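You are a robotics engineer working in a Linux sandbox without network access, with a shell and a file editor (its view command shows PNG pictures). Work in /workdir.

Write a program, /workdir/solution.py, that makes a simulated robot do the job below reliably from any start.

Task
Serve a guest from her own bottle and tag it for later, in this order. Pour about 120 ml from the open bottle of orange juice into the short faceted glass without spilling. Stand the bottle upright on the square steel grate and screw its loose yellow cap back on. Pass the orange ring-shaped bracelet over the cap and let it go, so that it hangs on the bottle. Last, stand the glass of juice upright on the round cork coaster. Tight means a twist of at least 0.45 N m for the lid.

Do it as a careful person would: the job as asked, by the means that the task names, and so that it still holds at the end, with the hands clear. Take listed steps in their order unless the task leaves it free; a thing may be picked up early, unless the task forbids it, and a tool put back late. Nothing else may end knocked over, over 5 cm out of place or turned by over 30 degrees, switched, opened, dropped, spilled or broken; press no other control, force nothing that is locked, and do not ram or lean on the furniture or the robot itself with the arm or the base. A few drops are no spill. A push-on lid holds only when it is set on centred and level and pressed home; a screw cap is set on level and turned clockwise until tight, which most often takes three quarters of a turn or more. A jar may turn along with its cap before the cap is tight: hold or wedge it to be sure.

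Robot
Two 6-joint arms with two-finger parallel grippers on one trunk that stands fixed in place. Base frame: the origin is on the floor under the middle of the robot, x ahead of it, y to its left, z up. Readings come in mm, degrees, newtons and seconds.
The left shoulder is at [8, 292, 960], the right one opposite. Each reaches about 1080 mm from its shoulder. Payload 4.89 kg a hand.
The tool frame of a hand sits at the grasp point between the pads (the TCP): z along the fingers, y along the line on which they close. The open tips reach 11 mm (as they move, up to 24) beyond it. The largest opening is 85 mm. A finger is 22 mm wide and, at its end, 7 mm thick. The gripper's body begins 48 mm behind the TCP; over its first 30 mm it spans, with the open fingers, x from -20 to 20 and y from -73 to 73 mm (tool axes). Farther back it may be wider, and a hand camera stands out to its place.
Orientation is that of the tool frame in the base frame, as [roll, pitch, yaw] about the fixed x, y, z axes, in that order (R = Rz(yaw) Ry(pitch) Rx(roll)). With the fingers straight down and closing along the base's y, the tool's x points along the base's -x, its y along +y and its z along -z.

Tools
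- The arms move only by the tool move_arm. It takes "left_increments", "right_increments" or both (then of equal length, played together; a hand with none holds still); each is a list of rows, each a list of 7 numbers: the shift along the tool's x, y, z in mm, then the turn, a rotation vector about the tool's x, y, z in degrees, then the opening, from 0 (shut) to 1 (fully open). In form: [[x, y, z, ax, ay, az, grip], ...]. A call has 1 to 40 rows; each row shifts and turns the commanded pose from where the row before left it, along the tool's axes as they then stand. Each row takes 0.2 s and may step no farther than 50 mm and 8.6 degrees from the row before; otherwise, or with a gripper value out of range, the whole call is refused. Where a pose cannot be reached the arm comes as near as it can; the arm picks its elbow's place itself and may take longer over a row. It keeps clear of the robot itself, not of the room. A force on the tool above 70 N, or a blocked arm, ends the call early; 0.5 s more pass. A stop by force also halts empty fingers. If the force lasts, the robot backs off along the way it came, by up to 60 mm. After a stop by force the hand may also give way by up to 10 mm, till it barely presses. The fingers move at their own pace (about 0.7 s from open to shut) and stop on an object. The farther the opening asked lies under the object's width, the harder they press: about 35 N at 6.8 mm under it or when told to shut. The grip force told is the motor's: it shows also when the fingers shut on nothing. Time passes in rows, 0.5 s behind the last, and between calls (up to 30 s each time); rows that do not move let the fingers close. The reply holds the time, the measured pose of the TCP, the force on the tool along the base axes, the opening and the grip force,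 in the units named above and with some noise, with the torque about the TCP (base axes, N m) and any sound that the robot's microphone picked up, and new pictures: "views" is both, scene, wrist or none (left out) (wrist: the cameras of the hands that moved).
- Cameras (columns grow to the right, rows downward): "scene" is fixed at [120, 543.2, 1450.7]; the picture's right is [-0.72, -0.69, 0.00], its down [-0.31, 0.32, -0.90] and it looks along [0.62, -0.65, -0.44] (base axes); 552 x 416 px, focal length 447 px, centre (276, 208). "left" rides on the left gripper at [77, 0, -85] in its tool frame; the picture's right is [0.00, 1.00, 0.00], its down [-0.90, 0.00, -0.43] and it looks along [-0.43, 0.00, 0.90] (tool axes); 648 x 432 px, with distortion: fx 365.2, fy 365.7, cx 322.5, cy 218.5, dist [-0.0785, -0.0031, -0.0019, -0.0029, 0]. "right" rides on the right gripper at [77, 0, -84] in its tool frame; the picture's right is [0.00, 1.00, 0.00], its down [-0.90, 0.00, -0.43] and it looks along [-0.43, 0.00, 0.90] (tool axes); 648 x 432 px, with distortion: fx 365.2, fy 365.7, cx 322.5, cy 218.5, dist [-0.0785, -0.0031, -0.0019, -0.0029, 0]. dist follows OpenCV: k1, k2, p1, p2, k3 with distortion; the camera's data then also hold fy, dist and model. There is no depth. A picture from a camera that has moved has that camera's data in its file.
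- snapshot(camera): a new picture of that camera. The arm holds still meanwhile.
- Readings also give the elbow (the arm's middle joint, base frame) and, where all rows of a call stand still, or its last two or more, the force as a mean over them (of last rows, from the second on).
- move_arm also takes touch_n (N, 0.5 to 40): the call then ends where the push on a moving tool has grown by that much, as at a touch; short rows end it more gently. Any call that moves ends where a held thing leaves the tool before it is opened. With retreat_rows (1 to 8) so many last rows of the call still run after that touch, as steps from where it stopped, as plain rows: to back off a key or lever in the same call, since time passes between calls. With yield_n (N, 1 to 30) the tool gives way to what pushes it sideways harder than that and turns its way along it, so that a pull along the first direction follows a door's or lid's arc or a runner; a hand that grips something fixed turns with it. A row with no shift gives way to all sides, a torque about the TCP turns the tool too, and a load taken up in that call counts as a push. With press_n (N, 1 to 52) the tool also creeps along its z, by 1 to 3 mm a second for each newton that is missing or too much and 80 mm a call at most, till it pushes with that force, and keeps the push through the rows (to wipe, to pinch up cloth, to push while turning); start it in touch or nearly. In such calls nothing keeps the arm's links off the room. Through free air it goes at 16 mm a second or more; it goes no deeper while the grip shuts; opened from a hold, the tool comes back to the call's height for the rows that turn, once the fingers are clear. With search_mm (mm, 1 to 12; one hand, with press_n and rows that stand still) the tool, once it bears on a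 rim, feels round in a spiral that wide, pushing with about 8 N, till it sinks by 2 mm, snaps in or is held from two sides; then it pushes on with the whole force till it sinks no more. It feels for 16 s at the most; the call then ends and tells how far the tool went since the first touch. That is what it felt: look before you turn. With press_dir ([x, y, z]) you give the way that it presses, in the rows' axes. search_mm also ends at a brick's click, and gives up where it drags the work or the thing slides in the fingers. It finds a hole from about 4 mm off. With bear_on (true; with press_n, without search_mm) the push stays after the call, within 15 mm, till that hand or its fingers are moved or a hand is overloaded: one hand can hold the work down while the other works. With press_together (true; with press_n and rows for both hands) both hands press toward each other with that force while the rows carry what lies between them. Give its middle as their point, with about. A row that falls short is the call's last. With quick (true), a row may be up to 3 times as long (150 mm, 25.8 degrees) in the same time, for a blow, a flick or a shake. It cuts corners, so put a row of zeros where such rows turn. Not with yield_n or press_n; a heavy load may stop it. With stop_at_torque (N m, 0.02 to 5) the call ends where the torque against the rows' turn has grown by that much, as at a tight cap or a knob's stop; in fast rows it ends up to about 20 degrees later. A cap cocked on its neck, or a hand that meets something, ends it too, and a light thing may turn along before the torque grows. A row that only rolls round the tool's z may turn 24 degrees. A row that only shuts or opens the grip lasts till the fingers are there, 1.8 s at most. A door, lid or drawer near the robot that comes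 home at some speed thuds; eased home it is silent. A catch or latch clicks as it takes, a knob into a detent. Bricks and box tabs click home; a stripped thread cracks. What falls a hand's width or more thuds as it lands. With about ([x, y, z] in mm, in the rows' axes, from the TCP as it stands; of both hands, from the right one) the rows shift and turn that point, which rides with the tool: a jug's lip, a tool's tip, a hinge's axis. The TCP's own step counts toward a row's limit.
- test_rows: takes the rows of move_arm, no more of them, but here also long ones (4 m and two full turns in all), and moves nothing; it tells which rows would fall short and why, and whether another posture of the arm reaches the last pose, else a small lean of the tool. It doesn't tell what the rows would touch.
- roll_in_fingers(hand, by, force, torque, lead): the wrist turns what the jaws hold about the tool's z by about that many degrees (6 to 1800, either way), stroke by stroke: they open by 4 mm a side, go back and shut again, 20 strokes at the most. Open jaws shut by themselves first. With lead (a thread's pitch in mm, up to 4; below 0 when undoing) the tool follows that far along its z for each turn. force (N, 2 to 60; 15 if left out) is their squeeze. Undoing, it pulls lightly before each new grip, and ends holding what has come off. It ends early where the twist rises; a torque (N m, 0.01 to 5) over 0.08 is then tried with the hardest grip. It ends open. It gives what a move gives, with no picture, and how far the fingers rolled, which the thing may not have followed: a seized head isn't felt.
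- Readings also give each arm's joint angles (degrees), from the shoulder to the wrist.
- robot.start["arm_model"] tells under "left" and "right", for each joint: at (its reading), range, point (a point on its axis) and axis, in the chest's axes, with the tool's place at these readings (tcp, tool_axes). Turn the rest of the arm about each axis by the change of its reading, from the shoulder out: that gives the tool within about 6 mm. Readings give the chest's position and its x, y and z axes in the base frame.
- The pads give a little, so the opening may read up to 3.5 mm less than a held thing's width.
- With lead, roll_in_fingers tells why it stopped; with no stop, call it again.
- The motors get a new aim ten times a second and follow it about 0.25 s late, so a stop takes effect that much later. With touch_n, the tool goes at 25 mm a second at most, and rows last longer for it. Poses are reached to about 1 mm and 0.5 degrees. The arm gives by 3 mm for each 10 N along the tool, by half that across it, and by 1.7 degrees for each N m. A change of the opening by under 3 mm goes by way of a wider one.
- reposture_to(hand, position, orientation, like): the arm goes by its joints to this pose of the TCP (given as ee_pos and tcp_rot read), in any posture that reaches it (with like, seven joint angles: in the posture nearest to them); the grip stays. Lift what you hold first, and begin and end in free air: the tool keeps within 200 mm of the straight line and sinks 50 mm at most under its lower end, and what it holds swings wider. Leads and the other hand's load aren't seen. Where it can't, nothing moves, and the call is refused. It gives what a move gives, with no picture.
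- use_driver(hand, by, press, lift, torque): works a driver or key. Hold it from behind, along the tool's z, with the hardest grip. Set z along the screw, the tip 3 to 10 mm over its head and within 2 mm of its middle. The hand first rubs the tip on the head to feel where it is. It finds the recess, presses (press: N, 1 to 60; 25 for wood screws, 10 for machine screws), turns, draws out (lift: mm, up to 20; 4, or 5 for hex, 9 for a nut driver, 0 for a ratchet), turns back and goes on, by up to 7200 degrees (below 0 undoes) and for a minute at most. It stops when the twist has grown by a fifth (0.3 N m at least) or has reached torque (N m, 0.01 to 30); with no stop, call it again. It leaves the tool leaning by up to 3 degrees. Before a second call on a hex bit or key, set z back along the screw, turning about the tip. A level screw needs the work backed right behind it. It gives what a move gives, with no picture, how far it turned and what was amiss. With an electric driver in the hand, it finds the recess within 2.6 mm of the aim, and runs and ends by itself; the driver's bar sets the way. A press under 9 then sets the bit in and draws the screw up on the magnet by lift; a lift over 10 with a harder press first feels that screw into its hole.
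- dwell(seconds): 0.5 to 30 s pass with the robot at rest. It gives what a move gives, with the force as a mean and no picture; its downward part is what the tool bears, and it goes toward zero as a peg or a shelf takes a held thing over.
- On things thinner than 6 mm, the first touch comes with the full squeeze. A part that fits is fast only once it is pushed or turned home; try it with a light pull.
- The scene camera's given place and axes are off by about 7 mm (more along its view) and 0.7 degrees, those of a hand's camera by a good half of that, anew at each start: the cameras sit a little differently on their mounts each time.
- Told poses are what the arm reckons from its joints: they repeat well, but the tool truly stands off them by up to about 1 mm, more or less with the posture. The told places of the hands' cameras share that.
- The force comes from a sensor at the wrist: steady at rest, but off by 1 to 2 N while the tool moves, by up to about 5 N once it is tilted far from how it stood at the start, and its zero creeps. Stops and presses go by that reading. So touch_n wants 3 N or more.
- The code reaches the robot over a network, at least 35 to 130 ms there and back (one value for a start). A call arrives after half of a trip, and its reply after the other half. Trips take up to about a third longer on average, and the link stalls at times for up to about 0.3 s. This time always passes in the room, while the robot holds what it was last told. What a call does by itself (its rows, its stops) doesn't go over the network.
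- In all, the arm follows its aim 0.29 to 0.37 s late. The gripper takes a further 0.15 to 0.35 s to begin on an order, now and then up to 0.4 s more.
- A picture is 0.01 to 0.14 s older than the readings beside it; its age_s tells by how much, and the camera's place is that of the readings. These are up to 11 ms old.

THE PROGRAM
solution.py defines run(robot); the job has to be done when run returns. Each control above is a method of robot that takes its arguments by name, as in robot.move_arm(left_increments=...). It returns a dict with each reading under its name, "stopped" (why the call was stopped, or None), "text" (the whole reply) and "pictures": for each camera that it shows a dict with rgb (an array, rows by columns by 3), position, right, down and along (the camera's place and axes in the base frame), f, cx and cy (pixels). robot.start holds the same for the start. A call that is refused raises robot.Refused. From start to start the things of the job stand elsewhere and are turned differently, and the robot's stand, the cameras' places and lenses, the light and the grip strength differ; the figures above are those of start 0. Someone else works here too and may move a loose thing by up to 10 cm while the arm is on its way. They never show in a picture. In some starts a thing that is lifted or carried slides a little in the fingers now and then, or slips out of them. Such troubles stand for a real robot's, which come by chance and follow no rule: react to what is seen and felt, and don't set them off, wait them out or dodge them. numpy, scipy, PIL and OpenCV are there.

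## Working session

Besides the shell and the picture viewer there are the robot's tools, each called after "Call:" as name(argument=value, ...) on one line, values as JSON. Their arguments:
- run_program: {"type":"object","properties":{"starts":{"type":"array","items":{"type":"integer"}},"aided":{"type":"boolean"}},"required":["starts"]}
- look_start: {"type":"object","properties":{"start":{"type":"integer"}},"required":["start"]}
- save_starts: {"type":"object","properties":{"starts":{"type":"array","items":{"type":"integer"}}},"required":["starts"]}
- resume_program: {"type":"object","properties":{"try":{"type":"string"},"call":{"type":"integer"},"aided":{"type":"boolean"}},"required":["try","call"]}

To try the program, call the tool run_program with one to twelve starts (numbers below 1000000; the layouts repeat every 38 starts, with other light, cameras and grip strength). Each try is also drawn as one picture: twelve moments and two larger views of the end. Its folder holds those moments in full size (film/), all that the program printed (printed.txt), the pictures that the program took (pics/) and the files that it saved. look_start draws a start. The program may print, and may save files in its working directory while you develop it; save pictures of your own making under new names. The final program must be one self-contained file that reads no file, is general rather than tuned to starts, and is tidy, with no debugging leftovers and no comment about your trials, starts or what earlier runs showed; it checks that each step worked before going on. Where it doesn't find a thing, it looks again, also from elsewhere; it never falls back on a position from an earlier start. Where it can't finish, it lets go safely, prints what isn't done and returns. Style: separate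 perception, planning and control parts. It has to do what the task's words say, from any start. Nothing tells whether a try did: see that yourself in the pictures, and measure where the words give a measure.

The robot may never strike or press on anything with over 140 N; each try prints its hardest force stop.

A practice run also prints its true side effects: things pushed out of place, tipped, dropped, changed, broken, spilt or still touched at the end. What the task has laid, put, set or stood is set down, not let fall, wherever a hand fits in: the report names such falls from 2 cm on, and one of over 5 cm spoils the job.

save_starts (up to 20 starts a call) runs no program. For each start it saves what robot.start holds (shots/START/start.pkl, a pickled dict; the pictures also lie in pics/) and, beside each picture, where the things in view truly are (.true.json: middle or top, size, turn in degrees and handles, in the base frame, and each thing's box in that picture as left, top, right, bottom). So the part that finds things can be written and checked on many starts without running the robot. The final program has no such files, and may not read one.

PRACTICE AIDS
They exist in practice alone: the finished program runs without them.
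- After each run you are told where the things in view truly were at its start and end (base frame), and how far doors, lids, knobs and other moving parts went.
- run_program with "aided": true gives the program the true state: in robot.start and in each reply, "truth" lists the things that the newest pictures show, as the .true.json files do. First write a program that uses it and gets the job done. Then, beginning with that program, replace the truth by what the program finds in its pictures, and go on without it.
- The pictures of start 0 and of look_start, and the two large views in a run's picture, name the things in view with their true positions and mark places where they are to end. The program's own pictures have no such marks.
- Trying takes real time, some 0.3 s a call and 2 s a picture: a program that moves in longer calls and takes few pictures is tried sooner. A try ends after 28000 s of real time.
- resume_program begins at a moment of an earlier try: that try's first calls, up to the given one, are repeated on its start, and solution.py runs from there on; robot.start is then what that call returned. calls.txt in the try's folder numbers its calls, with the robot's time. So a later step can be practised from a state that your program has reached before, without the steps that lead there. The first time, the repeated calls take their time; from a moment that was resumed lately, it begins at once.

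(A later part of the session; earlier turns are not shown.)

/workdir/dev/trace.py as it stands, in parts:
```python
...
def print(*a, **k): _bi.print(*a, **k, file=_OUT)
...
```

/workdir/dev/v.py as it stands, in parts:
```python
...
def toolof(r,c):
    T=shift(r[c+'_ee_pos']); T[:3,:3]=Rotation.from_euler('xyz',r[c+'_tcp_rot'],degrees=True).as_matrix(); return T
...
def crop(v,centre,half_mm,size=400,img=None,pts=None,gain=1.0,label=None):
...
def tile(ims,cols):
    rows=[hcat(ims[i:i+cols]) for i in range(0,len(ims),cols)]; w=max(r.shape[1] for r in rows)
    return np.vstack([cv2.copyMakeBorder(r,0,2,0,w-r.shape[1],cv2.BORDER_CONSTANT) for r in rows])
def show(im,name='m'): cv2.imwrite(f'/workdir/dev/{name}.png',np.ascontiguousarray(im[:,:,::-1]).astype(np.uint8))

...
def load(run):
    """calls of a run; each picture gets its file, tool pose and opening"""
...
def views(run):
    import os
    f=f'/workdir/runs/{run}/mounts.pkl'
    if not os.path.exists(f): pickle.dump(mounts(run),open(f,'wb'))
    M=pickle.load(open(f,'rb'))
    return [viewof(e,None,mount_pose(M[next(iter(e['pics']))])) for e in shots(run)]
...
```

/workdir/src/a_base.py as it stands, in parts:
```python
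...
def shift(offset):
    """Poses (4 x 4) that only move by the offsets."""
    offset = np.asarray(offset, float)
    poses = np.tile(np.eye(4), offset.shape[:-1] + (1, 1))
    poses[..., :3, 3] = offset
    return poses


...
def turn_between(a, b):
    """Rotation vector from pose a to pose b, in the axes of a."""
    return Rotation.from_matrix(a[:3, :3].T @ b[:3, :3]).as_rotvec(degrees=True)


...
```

```bash
cd /workdir && cat src/g_job.py; cat dev/build.py dev/spy.py dev/trace.py dev/v.py dev/p.py dev/ed.py dev/t6.py dev/t16.py; ls runs shots | head -100
```

```text
# ======================================================================================
# The job
# ======================================================================================

PORTION = 120.0
TIGHT = 0.62                        # the twist that the cap is turned to, in N m
SETBACKS = 10


class Job:
    """The steps of the job, in their order, and what has been achieved."""

    def __init__(self, robot):
        self.bench = Bench(robot)
        self.arms = self.bench.arms
        self.achieved = set()

    def open_steps(self):
        steps = (("find the things", self.survey, "surveyed" in self.achieved),
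                 ("pour the juice", self.pour, "poured" in self.achieved),
                 ("stand the bottle on the grate", self.stand_bottle, self.stands_on("bottle", "grate")),
                 ("set the cap on", self.set_cap_on, "cap" in self.achieved),
                 ("screw the cap tight", self.tighten_cap, "tight" in self.achieved),
                 ("hang the bracelet on the bottle", self.hang_bracelet, "ring" in self.achieved),
                 ("stand the glass on the coaster", self.serve_glass, self.stands_on("glass", "coaster")))
        return [(words, step) for words, step, done in steps if not done]

    def stands_on(self, name, base):
        places = self.bench.places
        return (name in places and base in places and name not in self.bench.lost
                and gap(places[name].foot, places[base].foot) < 20)

    def survey(self):
        self.bench.survey()
        self.achieved.add("surveyed")

    # ---- pouring ----

    def pour(self):
        """Takes the bottle and pours the portion while the other hand watches the glass."""
        bench, arms = self.bench, self.arms
        bench.make_way(lambda room: plan_pour(room).cost, ("glass", "bottle"))
        side = bench.take("bottle", lambda room: plan_pour(room).grasp)
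        watcher = other(side)
        bench.set_posture(watcher, True)
        for _ in range(ATTEMPTS):
            plan = plan_tipping(bench.room(), side, bench.held_grip(side))
            if not np.isfinite(plan.cost):
                bench.put_aside(side)
                raise Trouble("the bottle cannot be tipped over the glass")
            upright = pouring_frames(bench.places["glass"].foot, plan.heading, plan.sense, [0]) @ arms.load[side].tool
            if bench.confirm(watcher, "glass", 40.0, clear_of=upright):
                bench.travel(side, upright[0])
                bench.check_hold(side)
                bench.travel(watcher, plan.watch)
                if bench.spot(watcher, "glass") < 15:
                    return self.tip(side, plan)
        raise Trouble("the glass does not stay in one place")

    def tip(self, side, plan):
        """Tips the bottle by what the other hand's camera sees in the glass, and rights it again."""
        bench, arms = self.bench, self.arms
        glass, tilt = bench.places["glass"].foot, 0.0

        def tip_to(goal, pace):
            nonlocal tilt
            tilts = np.linspace(tilt, goal, 2 + int(abs(goal - tilt) / 4))[1:]
            arms.move(side, pouring_frames(glass, plan.heading, plan.sense, tilts) @ arms.load[side].tool, pace)
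            tilt = goal

        def measure():
            bench.juice = juice_in_glass(bench.view(other(side)), glass)
            return arms.readings["time"], bench.juice

        try:
            tip_to(60.0, STEADY)
            bench.check_hold(side)
            for _ in range(4):
                history = [measure()]
                while (step := pouring_step(history, tilt, PORTION)) is not None:
                    if tilt + step > STEEPEST_TILT or len(history) > 80:
                        raise Trouble("the juice does not arrive in the glass")
                    tip_to(tilt + step, BRISK)
                    history.append(measure())
                last = tilt
                tip_to(tilt - 12, BRISK)
                arms.wait(3.0)
                if measure()[1] > PORTION - 9:
                    self.achieved.add("poured")
                    return
                tip_to(last - 1.5, STEADY)
        finally:
            tip_to(0.0, STEADY)

    def stand_bottle(self):
        """Sets the bottle on the grate, turned so that a hand can hold it while the cap is tightened."""
        bench = self.bench
        side = bench.take("bottle", lambda room: plan_move(room, "bottle", top_of(room, "grate")))
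        bench.put_on(side, "grate", tightening_costs(bench.room()))

    # ---- capping and tagging ----

    def fetch(self, name):
        """Brings the cap or the bracelet over the bottle's neck; gives the hand and its heading."""
        bench = self.bench
        bench.make_way(lambda room: plan_fetching(room, name).cost, (name,))
        side = bench.take(name, lambda room: plan_fetching(room, name))
        lowering = plan_lowering(bench.room(), side, name, bench.held_grip(side))
        if not np.isfinite(lowering.cost):
            bench.put_aside(side)
            raise Trouble(f"the {name} cannot be brought over the bottle")
        over = bench.places["bottle"].foot + (HEIGHT["bottle"] + 30) * UP
        bench.travel(side, frame(over, lowering.heading) @ self.arms.load[side].tool)
        return side, lowering.heading

    def centre_on_neck(self, view):
        """Takes the bottle's place from its collar in a view from above."""
        bench = self.bench
        foot = find_collar(view, bench.places["bottle"].foot)
        print("collar", None if foot is None else foot - bench.places["bottle"].foot, foot)
        if foot is None:
            raise Trouble("the neck is not where it was")
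        bench.places["bottle"] = bench.places["bottle"]._replace(foot=foot)

    def set_cap_on(self):
        bench, arms = self.bench, self.arms
        side, heading = self.fetch("cap")

        def over_seat(height):
            return frame(seat_of(bench.room(), "cap") + height * UP, heading) @ arms.load[side].tool

        self.centre_on_neck(bench.check_hold(side))
        arms.move(side, [over_seat(16.0)], GENTLE, 0.6)
        self.centre_on_neck(bench.check_hold(side))
        arms.move(side, [over_seat(13.0)], GENTLE, 0.4)
        arms.feel(side, over_seat(-6.0), 3.0)
        print("cap at touch", bench.held_pose(side)[:3, 3] - seat_of(bench.room(), "cap"))
        bench.view(side)
        bench.release(side)
        self.achieved.add("cap")
        bench.view(side)

    def tighten_cap(self):
        """One hand holds the bottle while the other turns the cap."""
        bench, arms = self.bench, self.arms
        bench.make_way(lambda room: plan_tightening(room).cost, ("glass", "ring"))
        holder = plan_tightening(bench.room()).side
        if holder is None:
            raise Trouble("there is no room to hold the bottle and turn its cap")
        side = other(holder)
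        bench.set_posture(side, False)
        _, hold = bench.seize("bottle", lambda room: plan_holding(room, holder))
        bottle = arms.pose(holder) @ np.linalg.inv(hold)
        bench.places["bottle"] = Place(ground_under(bench.room(), bottle[:3, 3]), bearing(bottle[:3, 0]))
        screw = plan_turning(bench.room(side), side)
        if not np.isfinite(screw.cost):
            raise Trouble("there is no room to turn the cap")

        def over_seat(height):
            return frame(seat_of(bench.room(), "cap") + height * UP, screw.first) @ screw.grip.tool

        arms.command[side] = screw.grip.opening
        bench.travel(side, over_seat(40.0))
        self.centre_on_neck(bench.view(side))
        if arms.feel(side, over_seat(0.0), 8.0, PROBE):
            raise Trouble("the fingers met the cap")
        self.turn_cap(screw)
        self.achieved.add("tight")
        arms.grip(side, screw.grip.opening)
        bench.back_off(side, "cap", screw.grip.tool)
        bench.view(side)
        arms.grip(holder, FULL_OPENING)
        bench.back_off(holder, "bottle", hold)
        bench.view(holder)

    def turn_cap(self, screw):
        """Turns the cap clockwise, stroke by stroke, until it takes the full twist."""
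        arms, side, tool, turned = self.arms, screw.side, screw.grip.tool, 0.0
        seat = seat_of(self.bench.room(), "cap")

        def cap():
            return arms.pose(side) @ np.linalg.inv(tool)

        while turned < 900:
            idle = arms.twist(side, seat)
            arms.grip(side, 0.0)
            if not self.bench.grips(side, "cap"):
                raise Trouble("the cap is not between the fingers")
            while 8 < (left := (bearing(cap()[:3, 0]) - screw.last) % 360) < 345:
                twist = arms.twist(side, seat) - idle
                print("turned", round(turned), "twist", round(twist, 2), "at", cap()[:3, 3] - seat, arms.force(side))
                if twist > TIGHT:
                    return
                step, sweep = (1.5, 9.0) if twist > 0.15 else (6.0, 200.0)
                start = bearing(cap()[:3, 0])
                arms.screw(side, cap()[:3, 3], min(sweep, left), step, 8.0, max(0.1, 0.3 - twist))
                turned += max(3.0, (start - bearing(cap()[:3, 0]) + 20) % 360 - 20)
            arms.grip(side, WIDTH["cap"] + 12)
            foot = np.append(seat[:2], cap()[2, 3])
            arms.move(side, frame(foot, np.linspace(screw.last, screw.first, 12)) @ tool, BRISK, 0.6)
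        raise Trouble("the cap does not get tight")

    def hang_bracelet(self):
        bench, arms = self.bench, self.arms
        side, heading = self.fetch("ring")
        bench.check_hold(side)
        seat = seat_of(bench.room(), "ring")
        if not arms.feel(side, frame(seat + 15 * UP, heading) @ arms.load[side].tool, 3.0, PROBE):
            arms.feel(side, frame(seat, heading) @ arms.load[side].tool, 3.0)
        print("ring over seat", bench.held_pose(side)[:3, 3] - seat)
        bench.release(side)
        self.achieved.add("ring")
        bench.view(side)

    def serve_glass(self):
        def plan(room):
            return plan_move(room, "glass", top_of(room, "coaster"))

        self.bench.make_way(lambda room: plan(room).cost, ("glass",))
        self.bench.put_on(self.bench.take("glass", plan), "coaster")

    # ---- all in all ----

    def work(self):
        """Takes the first open step again and again, recovering from setbacks."""
        setbacks, shaken = 0, False
        for _ in range(40):
            if not self.open_steps() or setbacks > SETBACKS:
                return
            try:
                if shaken:
                    self.bench.recover()
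                shaken = False
                self.open_steps()[0][1]()
            except Trouble as trouble:
                print(f"Setback: {trouble}.")
                setbacks, shaken = setbacks + 1, True

    def leave(self):
        """Sets down what is still held and takes the hands away."""
        for side in SIDES:
            for action in (self.bench.free_hands, lambda: self.arms.load[side] and self.bench.put_aside(side),
                           lambda: self.bench.park(side)):
                try:
                    action()
                except Trouble as trouble:
                    print(f"While letting go: {trouble}.")


def run(robot):
    job = Job(robot)
    job.work()
    job.leave()
    for words, _ in job.open_steps():
        print(f"Not done: {words}.")
import sys,glob
extra=sys.argv[1:]
parts=sorted(glob.glob('/workdir/src/*.py'))
s=''.join(open(p).read() for p in parts)+''.join(open(f'/workdir/dev/{e}.py').read() for e in extra)
open('/workdir/solution.py','w').write(s)
compile(s,'solution.py','exec'); print(len(s.splitlines()),'lines')


# ---- development only: records every call ----
import pickle as _pickle, sys as _sys, time as _time, traceback as _tb
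np.set_printoptions(precision=1, suppress=True, linewidth=200)
LOG = []
TRUTH = {}
_KEY = {'bottle': 'bottle', 'glass': 'glass', 'grate': 'grate', 'bracelet': 'ring', 'coaster': 'coaster', 'lid': 'cap'}
def note(**kw):
    LOG.append(dict(call='note', **kw))
class Spy:
    def __init__(s, robot):
        s._r = robot; s.start = robot.start; s.Refused = robot.Refused
        s._take('start', {}, robot.start)
    def _take(s, name, kw, r):
        tags = []; f = _sys._getframe(2)
        while f and len(tags) < 9:
            if f.f_code.co_name == 'run': break
            n = f.f_locals.get('name'); tags.append(f.f_code.co_name + (':' + n if isinstance(n, str) else '')); f = f.f_back
        truth = r.get('truth') or []
        truth = {_KEY.get(t['name'].split()[-1], t['name']): t for t in (truth['things'] if isinstance(truth, dict) else truth)}
        if r.get('pictures'): TRUTH.update(truth)
        rr = {k: v for k, v in r.items() if k not in ('pictures', 'truth')}
        pics = {c: {k: v for k, v in p.items() if k != 'rgb'} for c, p in (r.get('pictures') or {}).items()}
        LOG.append(dict(call=name, kw=kw, r=rr, pics=pics, truth=truth, tags=tags[::-1], wall=_time.time(), cpu=_time.process_time()))
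    def __getattr__(s, name):
        def call(**kw):
            r = getattr(s._r, name)(**kw); s._take(name, kw, r); return r
        return call
_real_run = run
def run(robot):
    try:
        _real_run(Spy(robot))
    except Exception:
        print(_tb.format_exc())
    finally:
        _pickle.dump(LOG, open('log.pkl', 'wb'))
        calls = [e for e in LOG if e['call'] != 'note']
        print('calls', len(calls), 'pics', sum(len(e['pics']) for e in calls), 'wall %.0f cpu %.0f' % (calls[-1]['wall'] - calls[0]['wall'], calls[-1]['cpu'] - calls[0]['cpu']), 'sim', [e['r']['time'] for e in calls if 'time' in e['r']][-1])

def _wrap(cls, meth, after):
    f = getattr(cls, meth)
    def g(self, *a, **k):
        r = f(self, *a, **k); after(self, r, *a, **k); return r
    setattr(cls, meth, g)
def _n(): return sum(e['call'] != 'note' for e in LOG) - 1
def _t(b): return '%4.0f #%d' % (b.arms.readings['time'], _n())
def _err(b, name):
    if name not in TRUTH or name not in b.places: return ''
    p, t = b.places[name], TRUTH[name]
    return 'err %s' % (p.foot[:2] - t['centre'][:2]) + (' yaw %.0f' % wrap(p.yaw - t['yaw'], 90) if name == 'bottle' else '') + (' TILT %s' % t['tilt'] if t.get('tilt', 0) > 2 else '')
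def _spot(b, r, side, name, *a, **k):
    note(what='spot', name=name, place=tuple(b.places[name]), off=r, juice=b.juice, n=_n())
    print(_t(b), 'spot', side[0], name, 'off %.1f' % r, _err(b, name), 'MOVED?' if r > 12 else '')
_wrap(Bench, 'spot', _spot)
_wrap(Bench, 'search_counter', lambda b, r, name, views: print(_t(b), 'found', name, b.places[name].foot, _err(b, name)))
_wrap(Bench, 'seize', lambda b, r, name, plan: print(_t(b), 'seized', name, r[0], 'dip %.0f' % math.degrees(math.asin(min(1, -r[1][2, 2]))), 'width', b.arms.width(r[0]), 'force', b.arms.readings[r[0] + '_grasp_force']))
def _hold(b, r, side):
    name = b.arms.load[side].name; note(what='hold', side=side, load=tuple(b.arms.load[side]), n=_n())
    t = LOG[-2]['truth'].get(name) if 'truth' in LOG[-2] else None
    if t:
        P = b.held_pose(side); d = np.array(t['centre']) - (P[:3, 3] + P[:3, 2] * t['size'][2] / 2); tilt = math.degrees(math.acos(np.clip(P[2, 2], -1, 1)))
        print(_t(b), 'hold', name, 'true-believed', d, 'tilt %s/%.0f' % (t['tilt'], tilt), 'SLID?' if np.linalg.norm(d) > 4 or abs(t['tilt'] - tilt) > 2.5 else '')
_wrap(Bench, 'check_hold', _hold)
_wrap(Bench, 'survey', lambda b, r: note(what='mounts', mounts=b.mounts))
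_ps = pouring_step
def pouring_step(history, tilt, portion):
    r = _ps(history, tilt, portion); print(' %.1f:%.0f' % (tilt, history[-1][1]), end='' if r is not None else '\n'); return r
def _step(f):
    def g(j):
        b = j.bench
        note(what='state', step=f.__name__, n=_n(), places={k: tuple(v) for k, v in b.places.items()}, mounts=dict(b.mounts), juice=b.juice,
             load={k: v and tuple(v) for k, v in b.arms.load.items()}, command=dict(b.arms.command), achieved=set(j.achieved))
        print(_t(b), '=====', f.__name__, 'juice %.0f' % b.juice); return f(j)
    return g
for _m in ('pour', 'stand_bottle', 'set_cap_on', 'tighten_cap', 'hang_bracelet', 'serve_glass', 'leave'): setattr(Job, _m, _step(getattr(Job, _m)))
import io as _io, builtins as _bi
_OUT = _io.StringIO()
def print(*a, **k): _bi.print(*a, **k, file=_OUT)
_run2 = run
def run(robot):
    try: _run2(robot)
    finally:
        s = _OUT.getvalue(); open('trace.txt', 'w').write(s)
        _bi.print('\n'.join([l[:160] for l in s.splitlines() if any(w in l for w in ('Setback', 'Not done', 'While', 'MOVED', 'SLID', 'TILT', 'Error', 'File', 'calls', 'leave'))][-14:]))
import pickle,json,sys,glob,time,warnings
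for f in ('a_base','b_see_core','b_see_things'): exec(open(f'/workdir/src/{f}.py').read())
np.set_printoptions(precision=2,suppress=True,linewidth=200)
def toolof(r,c):
    T=shift(r[c+'_ee_pos']); T[:3,:3]=Rotation.from_euler('xyz',r[c+'_tcp_rot'],degrees=True).as_matrix(); return T
def oldlog(run):
    out=[]
    for e in pickle.load(open(f'/workdir/runs/{run}/log.pkl','rb')):
        for c,p in e['r']['pictures'].items():
            if c!='scene': out.append((c,p,toolof(e['last'],c),e['last'][c+'_grip_width'],e['tag']))
    return out
def upright(v,xy,z0,z1,half,k=4,img=None,foot=900):
    d=unit(np.r_[np.array(xy[:2])-v.eye[:2],0]); r=np.cross(d,UP)
    a,z=np.meshgrid(np.arange(-half,half,1/k),np.arange(z1,z0,-1/k))
    u,w=v.project(np.r_[xy[:2],foot]+a[...,None]*r+z[...,None]*UP)
    im=cv2.remap((v.rgb if img is None else img).astype(np.uint8),u.astype(np.float32),w.astype(np.float32),cv2.INTER_CUBIC)
    for zz in range(int(z0),int(z1)):
        if zz%10==0:
            y=int((z1-zz)*k); cv2.line(im,(0,y),(12,y),(255,255,255)); cv2.putText(im,str(zz),(14,y+3),0,0.35,(255,255,0))
    for aa in range(-half,half):
        if aa%10==0: x=int((aa+half)*k); cv2.line(im,(x,0),(x,10),(255,255,255)); cv2.line(im,(x,im.shape[0]-10),(x,im.shape[0]),(255,255,255))
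    return im
def crop(v,centre,half_mm,size=400,img=None,pts=None,gain=1.0,label=None):
    u,w=v.project(np.asarray(centre,float)); h=half_mm/v.pixel_size(np.asarray(centre,float)); k=size/2/h
    A=np.array([[k,0,size/2-k*u],[0,k,size/2-k*w]],float)
    im=cv2.warpAffine(np.clip((v.rgb if img is None else img)*gain,0,255).astype(np.uint8),A,(size,size),flags=cv2.INTER_CUBIC)
    if pts is not None:
        pu,pw=v.project(pts.reshape(-1,3))
        for a,b in zip(pu,pw):
            if np.isfinite(a+b): cv2.circle(im,(int((a*k+A[0,2])*16),int((b*k+A[1,2])*16)),14,(0,255,0),-1,cv2.LINE_AA,4)
    if label: cv2.putText(im,str(label),(3,12),0,0.4,(255,255,0))
    return im
def stretch(im,g=9):
    f=(im[...,0]+im[...,1])/2; f=f-cv2.GaussianBlur(f,(0,0),6); return np.repeat(np.clip(128+f*g,0,255)[...,None],3,2)
def hcat(ims):
    h=max(i.shape[0] for i in ims); return np.hstack([cv2.copyMakeBorder(i,0,h-i.shape[0],0,2,cv2.BORDER_CONSTANT) for i in ims])
def tile(ims,cols):
    rows=[hcat(ims[i:i+cols]) for i in range(0,len(ims),cols)]; w=max(r.shape[1] for r in rows)
    return np.vstack([cv2.copyMakeBorder(r,0,2,0,w-r.shape[1],cv2.BORDER_CONSTANT) for r in rows])
def show(im,name='m'): cv2.imwrite(f'/workdir/dev/{name}.png',np.ascontiguousarray(im[:,:,::-1]).astype(np.uint8))

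_LOGS={}
def load(run):
    """calls of a run; each picture gets its file, tool pose and opening"""
    if run in _LOGS: return _LOGS[run]
    d=f'/workdir/runs/{run}'; L=pickle.load(open(d+'/log.pkl','rb'))
    files=[f for f in sorted(glob.glob(d+'/pics/*.png')) if not f.split('/')[-1].startswith('000_')]
    last=None; T={}; k=0; n=-1
    for e in L:
        if e['call']=='note': continue
        n+=1; e['n']=n
        if 'left_ee_pos' in e['r']: last=e['r']
        e['last']=last
        if e['pics']: T={**T,**e['truth']}
        e['known']=T
        for c,p in sorted(e['pics'].items()):
            if e['call']=='start': p['file']=d+f'/pics/000_{c}.png'
            else: p['file']=files[k]; k+=1; assert p['file'].endswith(c+'.png'),(p['file'],c)
    _LOGS[run]=L; return L
def viewof(e,c=None,mount=np.eye(4)):
    c=c or next(iter(e['pics'])); p=dict(e['pics'][c]); p['rgb']=cv2.imread(p['file'])[:,:,::-1]
    v=View(p,toolof(e['last'],c),e['last'][c+'_grip_width'],mount); v.side=c; v.e=e; return v
def shots(run): return [e for e in load(run) if e['call']=='snapshot' and 'scene' not in e['pics']]
def feet(e):
    out={}
    for n,t in e['known'].items():
        if n in HEIGHT: out[n]=Place(np.array([*t['centre'][:2],t['foot_top_z'][0]]),t['yaw']+(90 if n=='ring' else 0))
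    return out
def mounts(run):
    S=shots(run); out={}
    for c in SIDES:
        vs=[viewof(e) for e in S if c in e['pics'] and e['last'][c+'_grip_width']>84.5][:5]
        if vs: out[c]=mount_from_pads(vs)
    return out
def views(run):
    import os
    f=f'/workdir/runs/{run}/mounts.pkl'
    if not os.path.exists(f): pickle.dump(mounts(run),open(f,'wb'))
    M=pickle.load(open(f,'rb'))
    return [viewof(e,None,mount_pose(M[next(iter(e['pics']))])) for e in shots(run)]
def visible(v,p,m=30):
    u,w=v.project(np.asarray(p,float)); return m<u<648-m and m<w<432-m and not v.hidden[int(w),int(u)]
def brightness(rgb): return np.log(smooth(rgb[..., 0] + rgb[..., 1], 0.6) + 20)
exec(open('/workdir/dev/v.py').read())
for f in ('c_plan_core','d_plan_tasks'): exec(open(f'/workdir/src/{f}.py').read())
def state(run,i=-1):
    L=load(run); st=[e for e in L if e.get('what')=='state'][i]; r=[e for e in L if e.get('n')==st['n'] and e['call']!='note'][0]['last']
    M={a:ArmModel(L[0]['r'],a) for a in SIDES}; R=Room(M,{k:Place(*v) for k,v in st['places'].items()})
    S={a:Stance(a,r[a+'_joint angles'][5]<0,r[a+'_grip_width'],st['load'][a] and Load(*st['load'][a])) for a in SIDES}
    return st,R,S,{a:toolof(r,a) for a in SIDES}
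def edit(p,*pairs):
    p='/workdir/'+p; s=open(p).read()
    for a,b in pairs:
        assert s.count(a)==1,(p,a,s.count(a)); s=s.replace(a,b)
    open(p,'w').write(s)
def cut(p,a,b,new):
    p='/workdir/'+p; s=open(p).read(); assert s.count(a)==1,(a,s.count(a)); i=s.index(a); j=s.index(b,i) if b else len(s)
    open(p,'w').write(s[:i]+new+s[j:])
import pickle,time,json,sys
for f in ('a_base','c_plan_core','d_plan_tasks'): exec(open(f'/workdir/src/{f}.py').read())
np.set_printoptions(precision=1,suppress=True,linewidth=200)
KEY={'bottle':'bottle','glass':'glass','grate':'grate','bracelet':'ring','coaster':'coaster','lid':'cap'}
def truth(s):
    T={}
    for c in ['scene','left','right']:
        for t in json.load(open(f'/workdir/shots/{s}/pics/000_{c}.true.json'))['things']: T[KEY[t['name'].split()[-1]]]=Place(np.array([*t['centre'][:2],900.]),t['yaw']+(90 if 'brace' in t['name'] else 0))
    return T
exec(open('/workdir/dev/cam0.py').read())
def cap(d):
    v=View(d['pictures']['scene']); f=v.rgb.astype(float)+5
    x,y=np.meshgrid(np.arange(400,1000,2.),np.arange(-450,300,2.)); o=v.sample(np.stack([x,y,0*x+912],-1)).astype(np.float32)+5
    ye=(o[...,1]-o[...,2])/(o[...,1]+o[...,2]); sc=cv2.blur(ye,(13,13))-cv2.blur(ye,(41,41)); i=np.unravel_index(sc.argmax(),sc.shape)
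    return Place(np.array([x[i],y[i],900.]),0)
def dip(g): return round(math.degrees(math.asin(-g.tool[2,2]))) if g else None
def S(g): return 'NONE' if not np.isfinite(g.cost) else '%s d%d h%d c%.1f'%(g.side[0],dip(g.grip),g.heading,g.cost)
if __name__=='__main__':
  for s in range(38):
    d=pickle.load(open(f'/workdir/shots/{s}/start.pkl','rb')); M={a:ArmModel(d,a) for a in SIDES}
    P=truth(s); P.setdefault('cap',cap(d)); R=Room(M,P); t=time.time()
    p=plan_pour(R); out='%2d pour %s'%(s,'NONE' if not np.isfinite(p.cost) else '%s | h%d s%d c%.1f'%(S(p.grasp),p.heading,p.sense,p.cost))
    if p.cost>4:
        c,spot=plan_relay(R,'glass',lambda r:plan_pour(r).cost); out+=' relay c%.1f %s'%(c,spot)
        if c+2<p.cost: R=R.having('glass',Place(spot,0)); p=plan_pour(R); out+=' -> '+S(p.grasp)
    best=least(plan_tightening(R.having('bottle',Place(top_of(R,'grate'),y))) for y in (0,30,60))
    R=R.having('bottle',Place(top_of(R,'grate'),0))
    out+=' || cap%s '%P['cap'].foot[:2].astype(int)+S(best)+' ring '+S(plan_fetching(R,"cap"))+" "+S(plan_fetching(R.without("cap"),"ring"))+' glass '+S(plan_move(R.without('cap','ring'),'glass',top_of(R,'coaster')))
    print(out,'%.1fs'%(time.time()-t),flush=True)
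exec(open('/workdir/dev/v.py').read())
run=sys.argv[1]; idx=[int(a) for a in sys.argv[2:]]
ims=[]
for v in views(run):
    if v.e['n'] in idx:
        im=v.rgb.astype(np.uint8).copy(); cv2.putText(im,'#%d %s'%(v.e['n'],v.side),(3,15),0,0.5,(255,255,0)); ims.append(im)
show(tile(ims,2 if len(ims)<5 else 3))
runs:
003_start0
004_start2
005_start2
006_start2
007_start2
008_start0
008_start1
008_start10
008_start11
008_start2
008_start3
008_start4
008_start5
008_start6
008_start7
008_start8
008_start9
009_start0
009_start2
009_start5
010_start10
010_start2
010_start3
010_start8
011_start1
011_start2
011_start3
011_start8

shots:
0
1
10
11
12
13
14
15
16
17
18
19
2
20
21
22
23
24
25
26
27
28
29
3
30
31
32
33
34
35
36
37
4
5
6
7
8
9
```

```bash
cd /workdir && for r in 011_start2 011_start3 011_start8 010_start2; do echo == $r; grep -n -A14 "set_cap_on" runs/$r/trace.txt | cut -c1-150 | head -24; done; ls runs/011_start2
```

```text
== 011_start2
22: 131 #112 ===== set_cap_on juice 117
23- 144 #117 spot r cap off 2.4 err [-1.7 -0.9] 
24- 147 #119 spot r cap off 0.5 err [-1.9 -0.5] 
25- 151 #121 seized cap right dip 90 width 40.5 force 42.8
26- 153 #123 hold cap true-believed [ 0.9  1.3 -0.9] tilt 0/0 
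27- 159 #125 hold cap true-believed [ 1.7  0.2 -1.1] tilt 0/0 
28-collar [0.2 1.  0. ] [ 713.9 -156.8  914. ]
29- 162 #128 hold cap true-believed [ 1.2  0.6 -0.1] tilt 0/0 
30-collar [0. 0. 0.] [ 713.9 -156.8  914. ]
31-cap at touch [-0.9  0.5  0. ]
32- 171 #135 ===== tighten_cap juice 117
33- 177 #138 spot l bottle off 0.8 err [-0.1 -0.6] yaw -1 
34- 181 #141 spot l bottle off 0.7 err [ 0.4 -1.1] yaw -1 
35- 188 #143 seized bottle left dip -0 width 73.2 force 42.6
36-collar None None
== 011_start3
22: 128 #109 ===== set_cap_on juice 112
23- 142 #114 spot r cap off 2.1 err [ 0.8 -1. ] 
24- 145 #117 spot r cap off 0.7 err [ 0.2 -1.5] 
25- 150 #119 seized cap right dip 60 width 40.5 force 31.3
26- 152 #121 hold cap true-believed [1.2 1.6 0. ] tilt 0/0 
27- 158 #123 hold cap true-believed [1.9 1.1 0.1] tilt 0/0 
28-collar [-0.1 -0.3  0. ] [677.4  93.  914. ]
29- 161 #126 hold cap true-believed [1.5 0.2 0.5] tilt 1/0 
30-collar [ 0.  -0.2  0. ] [677.4  92.9 914. ]
31-cap at touch [-0.3 -0.5  8. ]
32- 170 #133 ===== tighten_cap juice 112
33- 192 #141 spot r bottle off 1.6 err [1.8 0.6] yaw 4 
34- 194 #143 spot r bottle off 0.2 err [1.8 0.9] yaw 4 
35- 200 #145 seized bottle right dip 0 width 73.6 force 31.8
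36-collar None None
== 011_start8
22: 139 #117 ===== set_cap_on juice 133
23- 154 #123 spot r cap off 2.2 err [-0.5 -0. ] 
24- 157 #125 spot r cap off 0.3 err [-0.8 -0.2] 
25- 161 #127 seized cap right dip 90 width 40.3 force 42.5
26- 163 #129 hold cap true-believed [0.9 0.5 0.4] tilt 0/0 
27- 169 #131 hold cap true-believed [0.5 1.1 0.6] tilt 1/1 
28-collar [0.1 0.9 0. ] [548.4  92.9 914. ]
29- 172 #134 hold cap true-believed [1.  1.  0.7] tilt 0/0 
30-collar [ 0.  -0.2  0. ] [548.4  92.8 914. ]
31-cap at touch [ 0.2 -0.3  7.7]
32- 182 #141 ===== tighten_cap juice 133
33- 201 #149 spot r bottle off 1.2 err [-0.1  1.9] yaw -3 
34- 204 #151 spot r bottle off 0.8 err [0.7 1.7] yaw -3 
35- 210 #153 seized bottle right dip -0 width 72.7 force 42.2
36-collar None None
== 010_start2
calls.txt
film
film.png
log.pkl
mounts.pkl
pics
printed.txt
solution.py
trace.txtgrep: runs/010_start2/trace.txt: No such file or directory
```

View /workdir/start0/pics/000_scene.png

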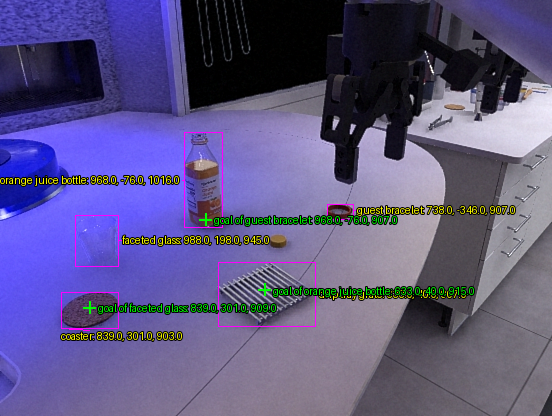

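```bash
cd /workdir && cat > dev/t20.py <<'E'
exec(open('/workdir/dev/v.py').read())
ims=[]
for run,ns in (('011_start2',(119,123,128,131)),('011_start3',(117,121,126,129)),('011_start8',(125,129,134,137))):
    V={v.e['n']:v for v in views(run)}
    print(run,[n for n in V if ns[0]<=n<=ns[-1]+14])
    for n in ns:
        n=min(V,key=lambda k:abs(k-n)); v=V[n]; t=v.e['known']['cap']
        ims.append(crop(v,np.array(t['centre']),40,330,label=f'{run} {n}'))
show(tile(ims,4))
print(v.e['known']['cap'])
E
python dev/t20.py
```

```text
011_start2 [119, 123, 125, 128, 132, 135, 138, 141, 145]
011_start3 [117, 121, 123, 126, 130, 133, 141, 143]
011_start8 [125, 129, 131, 134, 138, 141, 149, 151]
{'name': 'lid', 'centre': [549.0, 93.0, 1154.0], 'size': [41.0, 41.0, 15.0], 'yaw': -80.0, 'tilt': 0, 'foot_top_z': [1147.0, 1162.0]}
```

View /workdir/dev/m.png

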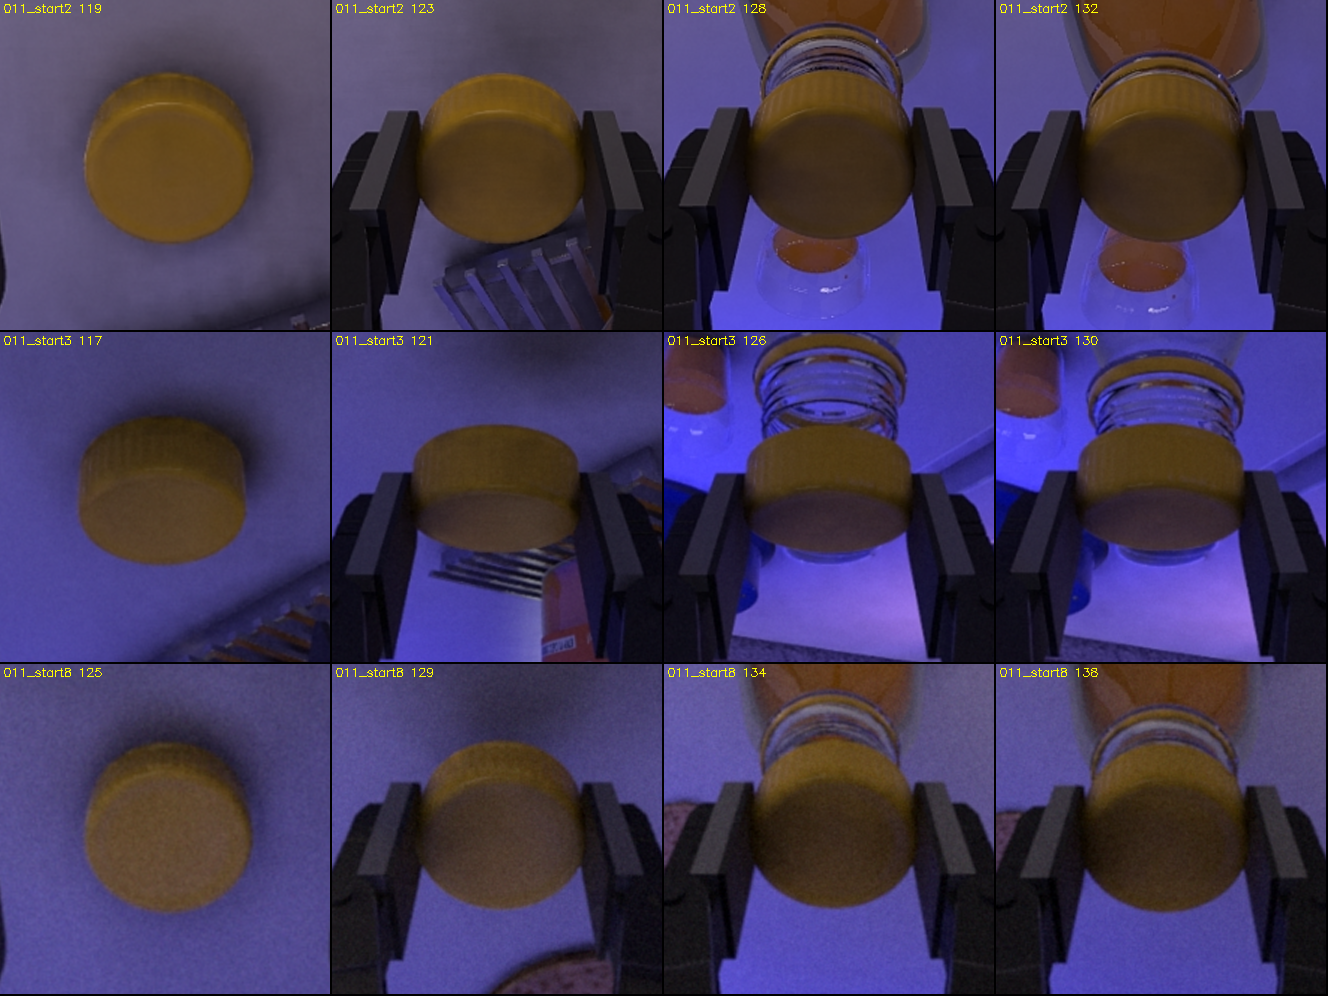

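```bash
cd /workdir && cat > dev/t21.py <<'E'
exec(open('/workdir/dev/v.py').read())
np.set_printoptions(precision=3)
for run,a,b,s in (('011_start2',127,133,'right'),('011_start3',125,131,'right'),('011_start8',133,139,'right')):
    print(run)
    for e in load(run):
        if e['call']!='note' and a<=e['n']<=b and e['call']!='snapshot':
            r=e['r']; print(e['n'],e['call'],r[s+'_ee_pos'],r[s+'_tcp_rot'],'F',r[s+'_ft_force'],'T',r[s+'_torque'],r.get(s+'_mean force'),(r['stopped'] or '')[:60])
        if e['call']=='snapshot' and a<=e['n']<=b: print('   ',e['n'],e['known']['cap']['centre'],e['known']['bottle']['centre'])
E
python dev/t21.py
```

```text
011_start2
127 move_arm [713.3, -156.7, 1178.1] [-179.7, 0.0, -160.5] F [0.0, -0.4, 0.5] T [0.08, 0.02, 0.0] None 
    128 [715.0, -156.0, 1162.0] [715.0, -157.0, 1030.0]
129 move_arm [713.6, -157.0, 1175.3] [179.8, -0.3, -159.9] F [-0.8, 0.2, 1.1] T [0.0, -0.1, 0.0] None 
130 move_arm [713.3, -157.8, 1175.5] [179.8, -0.3, -159.9] F [-0.4, 0.3, 0.3] T [-0.02, -0.05, 0.01] None 
131 move_arm [712.5, -156.5, 1162.5] [-179.9, -0.1, -159.9] F [-0.8, -0.9, 0.8] T [0.1, 0.01, 0.0] None stopped in row 10 (right hand): the force on the tool change
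    132 [714.0, -156.0, 1146.0] [714.0, -156.0, 1031.0]
133 move_arm [712.5, -156.5, 1162.5] [-179.8, -0.1, -159.9] F [-0.1, 0.1, 0.1] T [0.0, 0.0, 0.0] [-0.4, -0.29, 0.28] 
011_start3
125 move_arm [673.5, 90.4, 1180.6] [-179.8, 30.4, -139.9] F [-0.6, -0.3, -1.4] T [0.1, -0.14, -0.04] None 
    126 [679.0, 94.0, 1162.0] [677.0, 93.0, 1030.0]
127 move_arm [672.9, 89.5, 1179.3] [-179.7, 29.9, -139.8] F [-0.3, 0.1, -2.1] T [0.06, -0.16, -0.08] None 
128 move_arm [673.1, 89.3, 1178.6] [-179.5, 30.4, -139.7] F [-0.4, -0.2, -1.6] T [0.08, -0.13, -0.05] None 
129 move_arm [673.0, 89.1, 1173.6] [-179.5, 30.4, -139.7] F [-0.6, -0.2, -0.9] T [0.07, -0.12, -0.07] None stopped in row 7 (right hand): the force on the tool changed
    130 [679.0, 93.0, 1155.0] [677.0, 93.0, 1030.0]
131 move_arm [673.7, 89.5, 1173.8] [-179.7, 29.9, -139.8] F [-0.5, 0.3, -2.0] T [0.04, -0.16, -0.09] [-0.4, 0.11, -1.72] 
011_start8
133 move_arm [548.4, 93.4, 1179.1] [179.8, 0.0, -134.9] F [-0.3, 0.4, 0.2] T [-0.05, -0.02, 0.0] None 
    134 [549.0, 94.0, 1163.0] [548.0, 92.0, 1030.0]
135 move_arm [548.3, 93.6, 1177.0] [179.8, 0.0, -134.9] F [-0.5, 0.6, -0.2] T [-0.08, -0.05, 0.0] None 
136 move_arm [549.2, 92.8, 1176.0] [179.8, 0.0, -134.9] F [0.0, 0.7, 0.0] T [-0.1, 0.01, 0.01] None 
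137 move_arm [549.0, 92.8, 1171.0] [179.8, 0.0, -134.9] F [-0.5, 0.6, 0.1] T [-0.09, -0.05, -0.01] None stopped in row 6 (right hand): the force on the tool changed
    138 [549.0, 93.0, 1154.0] [548.0, 92.0, 1030.0]
139 move_arm [549.0, 92.8, 1171.1] [179.8, 0.0, -134.9] F [-0.7, 0.3, 0.0] T [-0.05, -0.09, 0.0] [-0.36, 0.54, -0.13] 
```

```bash
cd /workdir && cat > dev/t22.py <<'E'
exec(open('/workdir/dev/v.py').read())
np.set_printoptions(precision=2)
for run,a,b in (('011_start2',112,134),('011_start3',112,132),('011_start8',120,140)):
    print(run); last=None
    for e in load(run):
        if e['call']=='note': continue
        if e['call']=='move_arm' and last and a<=e['n']<=b:
            s='left' if 'left_increments' in e['kw'] else 'right'; T=toolof(last,s); T0=T.copy()
            for row in e['kw'][s+'_increments']:
                D=shift(row[:3]); D[:3,:3]=Rotation.from_rotvec(row[3:6],degrees=True).as_matrix(); T=T@D
            A=toolof(e['r'],s); dj=np.array(e['r'][s+'_joint angles'])-last[s+'_joint angles']
            print(e['n'],s[0],len(e['kw'][s+'_increments']),'cmd',T[:3,3]-T0[:3,3],'err',A[:3,3]-T[:3,3],'rot',T[:3,:3]@turn_between(T,A),'dj',np.round(dj[[0,1,3,4,5,6]],1),'STOP' if e['r']['stopped'] else '')
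        last=e['last']
E
python dev/t22.py
```

```text
011_start2
113 l 13 cmd [-110.9  421.4  214.1] err [-0.3  0.4  0. ] rot [-0.15 -0.07 -0.17] dj [-17.1 -51.1  36.1  22.4 -65.1  57.2] 
114 r 6 cmd [ -5.7 -99.7 230.5] err [-1.5  0.   0. ] rot [0.05 0.3  0.2 ] dj [ 10.5  -3.9 -43.7 -68.5 -49.7   3.5] 
116 r 10 cmd [ 296.    -40.58 -290.31] err [0.6  0.58 0.81] rot [ 0.36 -0.04  0.1 ] dj [ -7.3  35.6   4.7  40.4  -0.5 -57.3] 
118 r 8 cmd [  1.78  -1.14 -40.81] err [ 0.32 -0.06  0.41] rot [-0.15  0.13 -0.  ] dj [0.1 2.1 3.1 5.1 0.4 0.1] 
120 r 8 cmd [ -0.53   0.55 -35.41] err [-0.17 -0.45 -0.69] rot [-0.15  0.13  0.  ] dj [0.  1.9 2.9 4.8 0.  0. ] 
121 r 1 cmd [0. 0. 0.] err [0.1 0.2 0.4] rot [ 0.15 -0.13  0.  ] dj [ 0.  -0.1  0.1  0.1 -0.1  0. ] 
122 r 7 cmd [ 0.  0. 30.] err [-0.2  0.   0. ] rot [0. 0. 0.] dj [ 0.  -1.7 -2.3 -3.9  0.   0. ] 
124 r 23 cmd [ 15.42 122.76 251.6 ] err [-1.42  0.64 -0.4 ] rot [-0.09 -0.35  0.1 ] dj [ 10.5   6.1 -46.6 -40.5   0.2  40.5] 
126 r 7 cmd [  1.67   0.31 -26.6 ] err [ 0.63 -0.31  0.7 ] rot [0.15 0.16 0.1 ] dj [-0.1 -0.7  4.9  3.8 -0.3 -0.2] 
127 r 2 cmd [-0.63  0.31 -0.7 ] err [-0.17  0.29 -0.4 ] rot [-0.21 -0.29 -0.5 ] dj [ 0.2 -0.4  0.8  0.8  0.4  0.7] 
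129 r 5 cmd [ 0.17 -0.29 -2.6 ] err [ 0.13 -0.01 -0.2 ] rot [0.15 0.16 0.1 ] dj [-0.2  0.2  0.  -0.2 -0.4 -0.6] 
130 r 2 cmd [-0.13  0.01  0.2 ] err [-0.17 -0.81  0.  ] rot [0.15 0.16 0.1 ] dj [ 0.  -0.1  0.3  0.1  0.  -0.1] 
131 r 12 cmd [  0.17   0.81 -19.  ] err [-0.97  0.49  6.  ] rot [-0.06 -0.13  0.1 ] dj [ 0.2 -0.7  2.9  2.6  0.3  0.2] STOP
133 r 1 cmd [0. 0. 0.] err [0. 0. 0.] rot [-0.09 -0.03  0.  ] dj [0. 0. 0. 0. 0. 0.] 
134 r 11 cmd [-0.21  0.2  75.  ] err [ 0.51 -0.4   0.3 ] rot [ 0.09  0.03 -0.  ] dj [  0.    4.8 -19.2 -14.4   0.    0. ] 
011_start3
113 r 11 cmd [ 288.11  183.09 -288.18] err [-2.01  0.31 -0.32] rot [-0.07  0.39 -0.  ] dj [  3.5  37.1  11.6  64.7 -25.5 -63. ] 
115 r 8 cmd [  3.9    0.53 -39.68] err [ 1.1   0.17 -0.42] rot [ 0.1  -0.31  0.05] dj [-0.1  2.9  2.5  6.2  0.  -0.1] 
116 r 2 cmd [-1.1  -0.17  0.42] err [ 0.3  -0.33  0.58] rot [-0.06  0.12  0.05] dj [ 0.   0.  -0.3 -0.9  0.   0. ] 
118 r 8 cmd [ -0.86  -0.09 -35.58] err [ 0.06  0.09 -0.12] rot [ 0.1  -0.31  0.05] dj [0.  2.4 2.6 5.4 0.  0. ] 
119 r 1 cmd [0. 0. 0.] err [ 0.  -0.1  0.1] rot [0. 0. 0.] dj [0. 0. 0. 0. 0. 0.] 
120 r 7 cmd [ 0.  0. 30.] err [-0.5  0.   0.4] rot [0. 0. 0.] dj [ 0.  -2.3 -1.7 -3.9  0.   0. ] 
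122 r 24 cmd [-15.43 146.42 251.5 ] err [ 0.73  0.58 -0.6 ] rot [ 0.07  0.32 -0.05] dj [ 17.4  -0.8 -34.  -22.1  19.6  45.2] 
124 r 7 cmd [ -0.88  -0.88 -26.4 ] err [ 0.38 -0.42  0.2 ] rot [-0.2  -0.17  0.05] dj [ 0.1 -0.4  4.5  4.4  0.4 -0.2] 
125 r 2 cmd [-0.38  0.42 -0.2 ] err [ 0.08  0.68 -1.  ] rot [ 0.19 -0.1  -0.05] dj [-0.1  0.   0.2  0.2 -0.4  0.2] 
127 r 5 cmd [-0.08 -0.83 -2.  ] err [-0.52 -0.07  0.7 ] rot [-0.19  0.23 -0.  ] dj [ 0.   0.   0.  -0.4  0.2 -0.1] 
128 r 2 cmd [ 0.52  0.07 -0.7 ] err [-0.32 -0.27  0.  ] rot [-0.   -0.26 -0.  ] dj [ 0.  -0.2  0.6  1.   0.1 -0.1] 
129 r 12 cmd [  0.32   0.27 -19.  ] err [-0.42 -0.47 14.  ] rot [-0.   -0.26 -0.  ] dj [0.  0.  0.7 0.7 0.  0. ] STOP
131 r 1 cmd [0. 0. 0.] err [0.7 0.4 0.2] rot [-0.19  0.49  0.  ] dj [ 0.   0.3 -0.7 -0.9 -0.1  0. ] 
132 r 11 cmd [ 0.3   0.25 75.  ] err [-0.6  -0.35 -0.2 ] rot [-0. -0. -0.] dj [  0.    0.9 -12.3 -11.5   0.    0. ] 
011_start8
120 r 2 cmd [ 2.7  0.5 -1.3] err [-0.4  0.3  0.1] rot [-0.05 -0.09 -0.19] dj [ 0.3  0.3 -0.1  0.4 -0.5  0.1] 
122 r 12 cmd [ 293.6   290.26 -290.81] err [ 0.7  -1.86 -2.19] rot [-0.23  0.33 -0.2 ] dj [ 19.3  56.1 -27.6  28.    0.2 -15.3] 
124 r 8 cmd [  1.4    1.37 -37.81] err [ 0.   -0.07  0.81] rot [-0.07 -0.42 -0.3 ] dj [0.1 0.6 4.6 5.9 0.2 0.2] 
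126 r 8 cmd [ -0.28  -0.14 -35.81] err [0.48 0.14 0.11] rot [0.22 0.03 0.2 ] dj [-0.2  1.3  3.1  4.2 -0.4 -0.7] 
127 r 1 cmd [0. 0. 0.] err [ 0.1  0.  -0.2] rot [ 0.06 -0.08  0.  ] dj [0. 0. 0. 0. 0. 0.] 
128 r 7 cmd [ 0.  0. 30.] err [-0.3 -0.1 -0.7] rot [-0.06  0.08 -0.  ] dj [ 0.  -1.  -2.6 -3.6  0.   0. ] 
130 r 23 cmd [-146.9   42.6  252.9] err [ 1.3 -0.1  0.9] rot [-0.35  0.35 -0.1 ] dj [  8.8 -11.1 -19.2 -30.8   0.1  -1.2] 
132 r 7 cmd [ -1.15   0.95 -27.9 ] err [0.05 0.35 0.6 ] rot [ 0.28 -0.28  0.4 ] dj [ 0.  -2.4  8.2  6.7 -0.2 -0.4] 
133 r 2 cmd [-0.05 -0.35 -0.6 ] err [-0.35  0.15 -0.2 ] rot [-0.07  0.07 -0.1 ] dj [ 0.1  0.4 -0.6 -0.8  0.1  0.5] 
135 r 5 cmd [ 0.35 -0.3  -2.8 ] err [-0.45  0.5   0.7 ] rot [-0.07  0.07 -0.1 ] dj [ 0.  -0.1  0.5  0.4  0.   0. ] 
136 r 2 cmd [ 0.45 -0.5  -0.7 ] err [ 0.45 -0.3  -0.3 ] rot [-0.07  0.07 -0.1 ] dj [-0.1  0.   0.2  0.2  0.   0. ] 
137 r 12 cmd [ -0.45   0.3  -18.7 ] err [ 0.25 -0.3  13.7 ] rot [-0.07  0.07 -0.1 ] dj [ 0.  -0.3  1.1  0.9  0.   0. ] STOP
139 r 1 cmd [0. 0. 0.] err [0.  0.  0.1] rot [0. 0. 0.] dj [0. 0. 0. 0. 0. 0.] 
140 r 11 cmd [ 0.09  0.09 75.  ] err [-0.19 -0.29 -0.6 ] rot [ 0.14 -0.14  0.  ] dj [  0.    5.4 -20.3 -14.7   0.    0. ] 
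```

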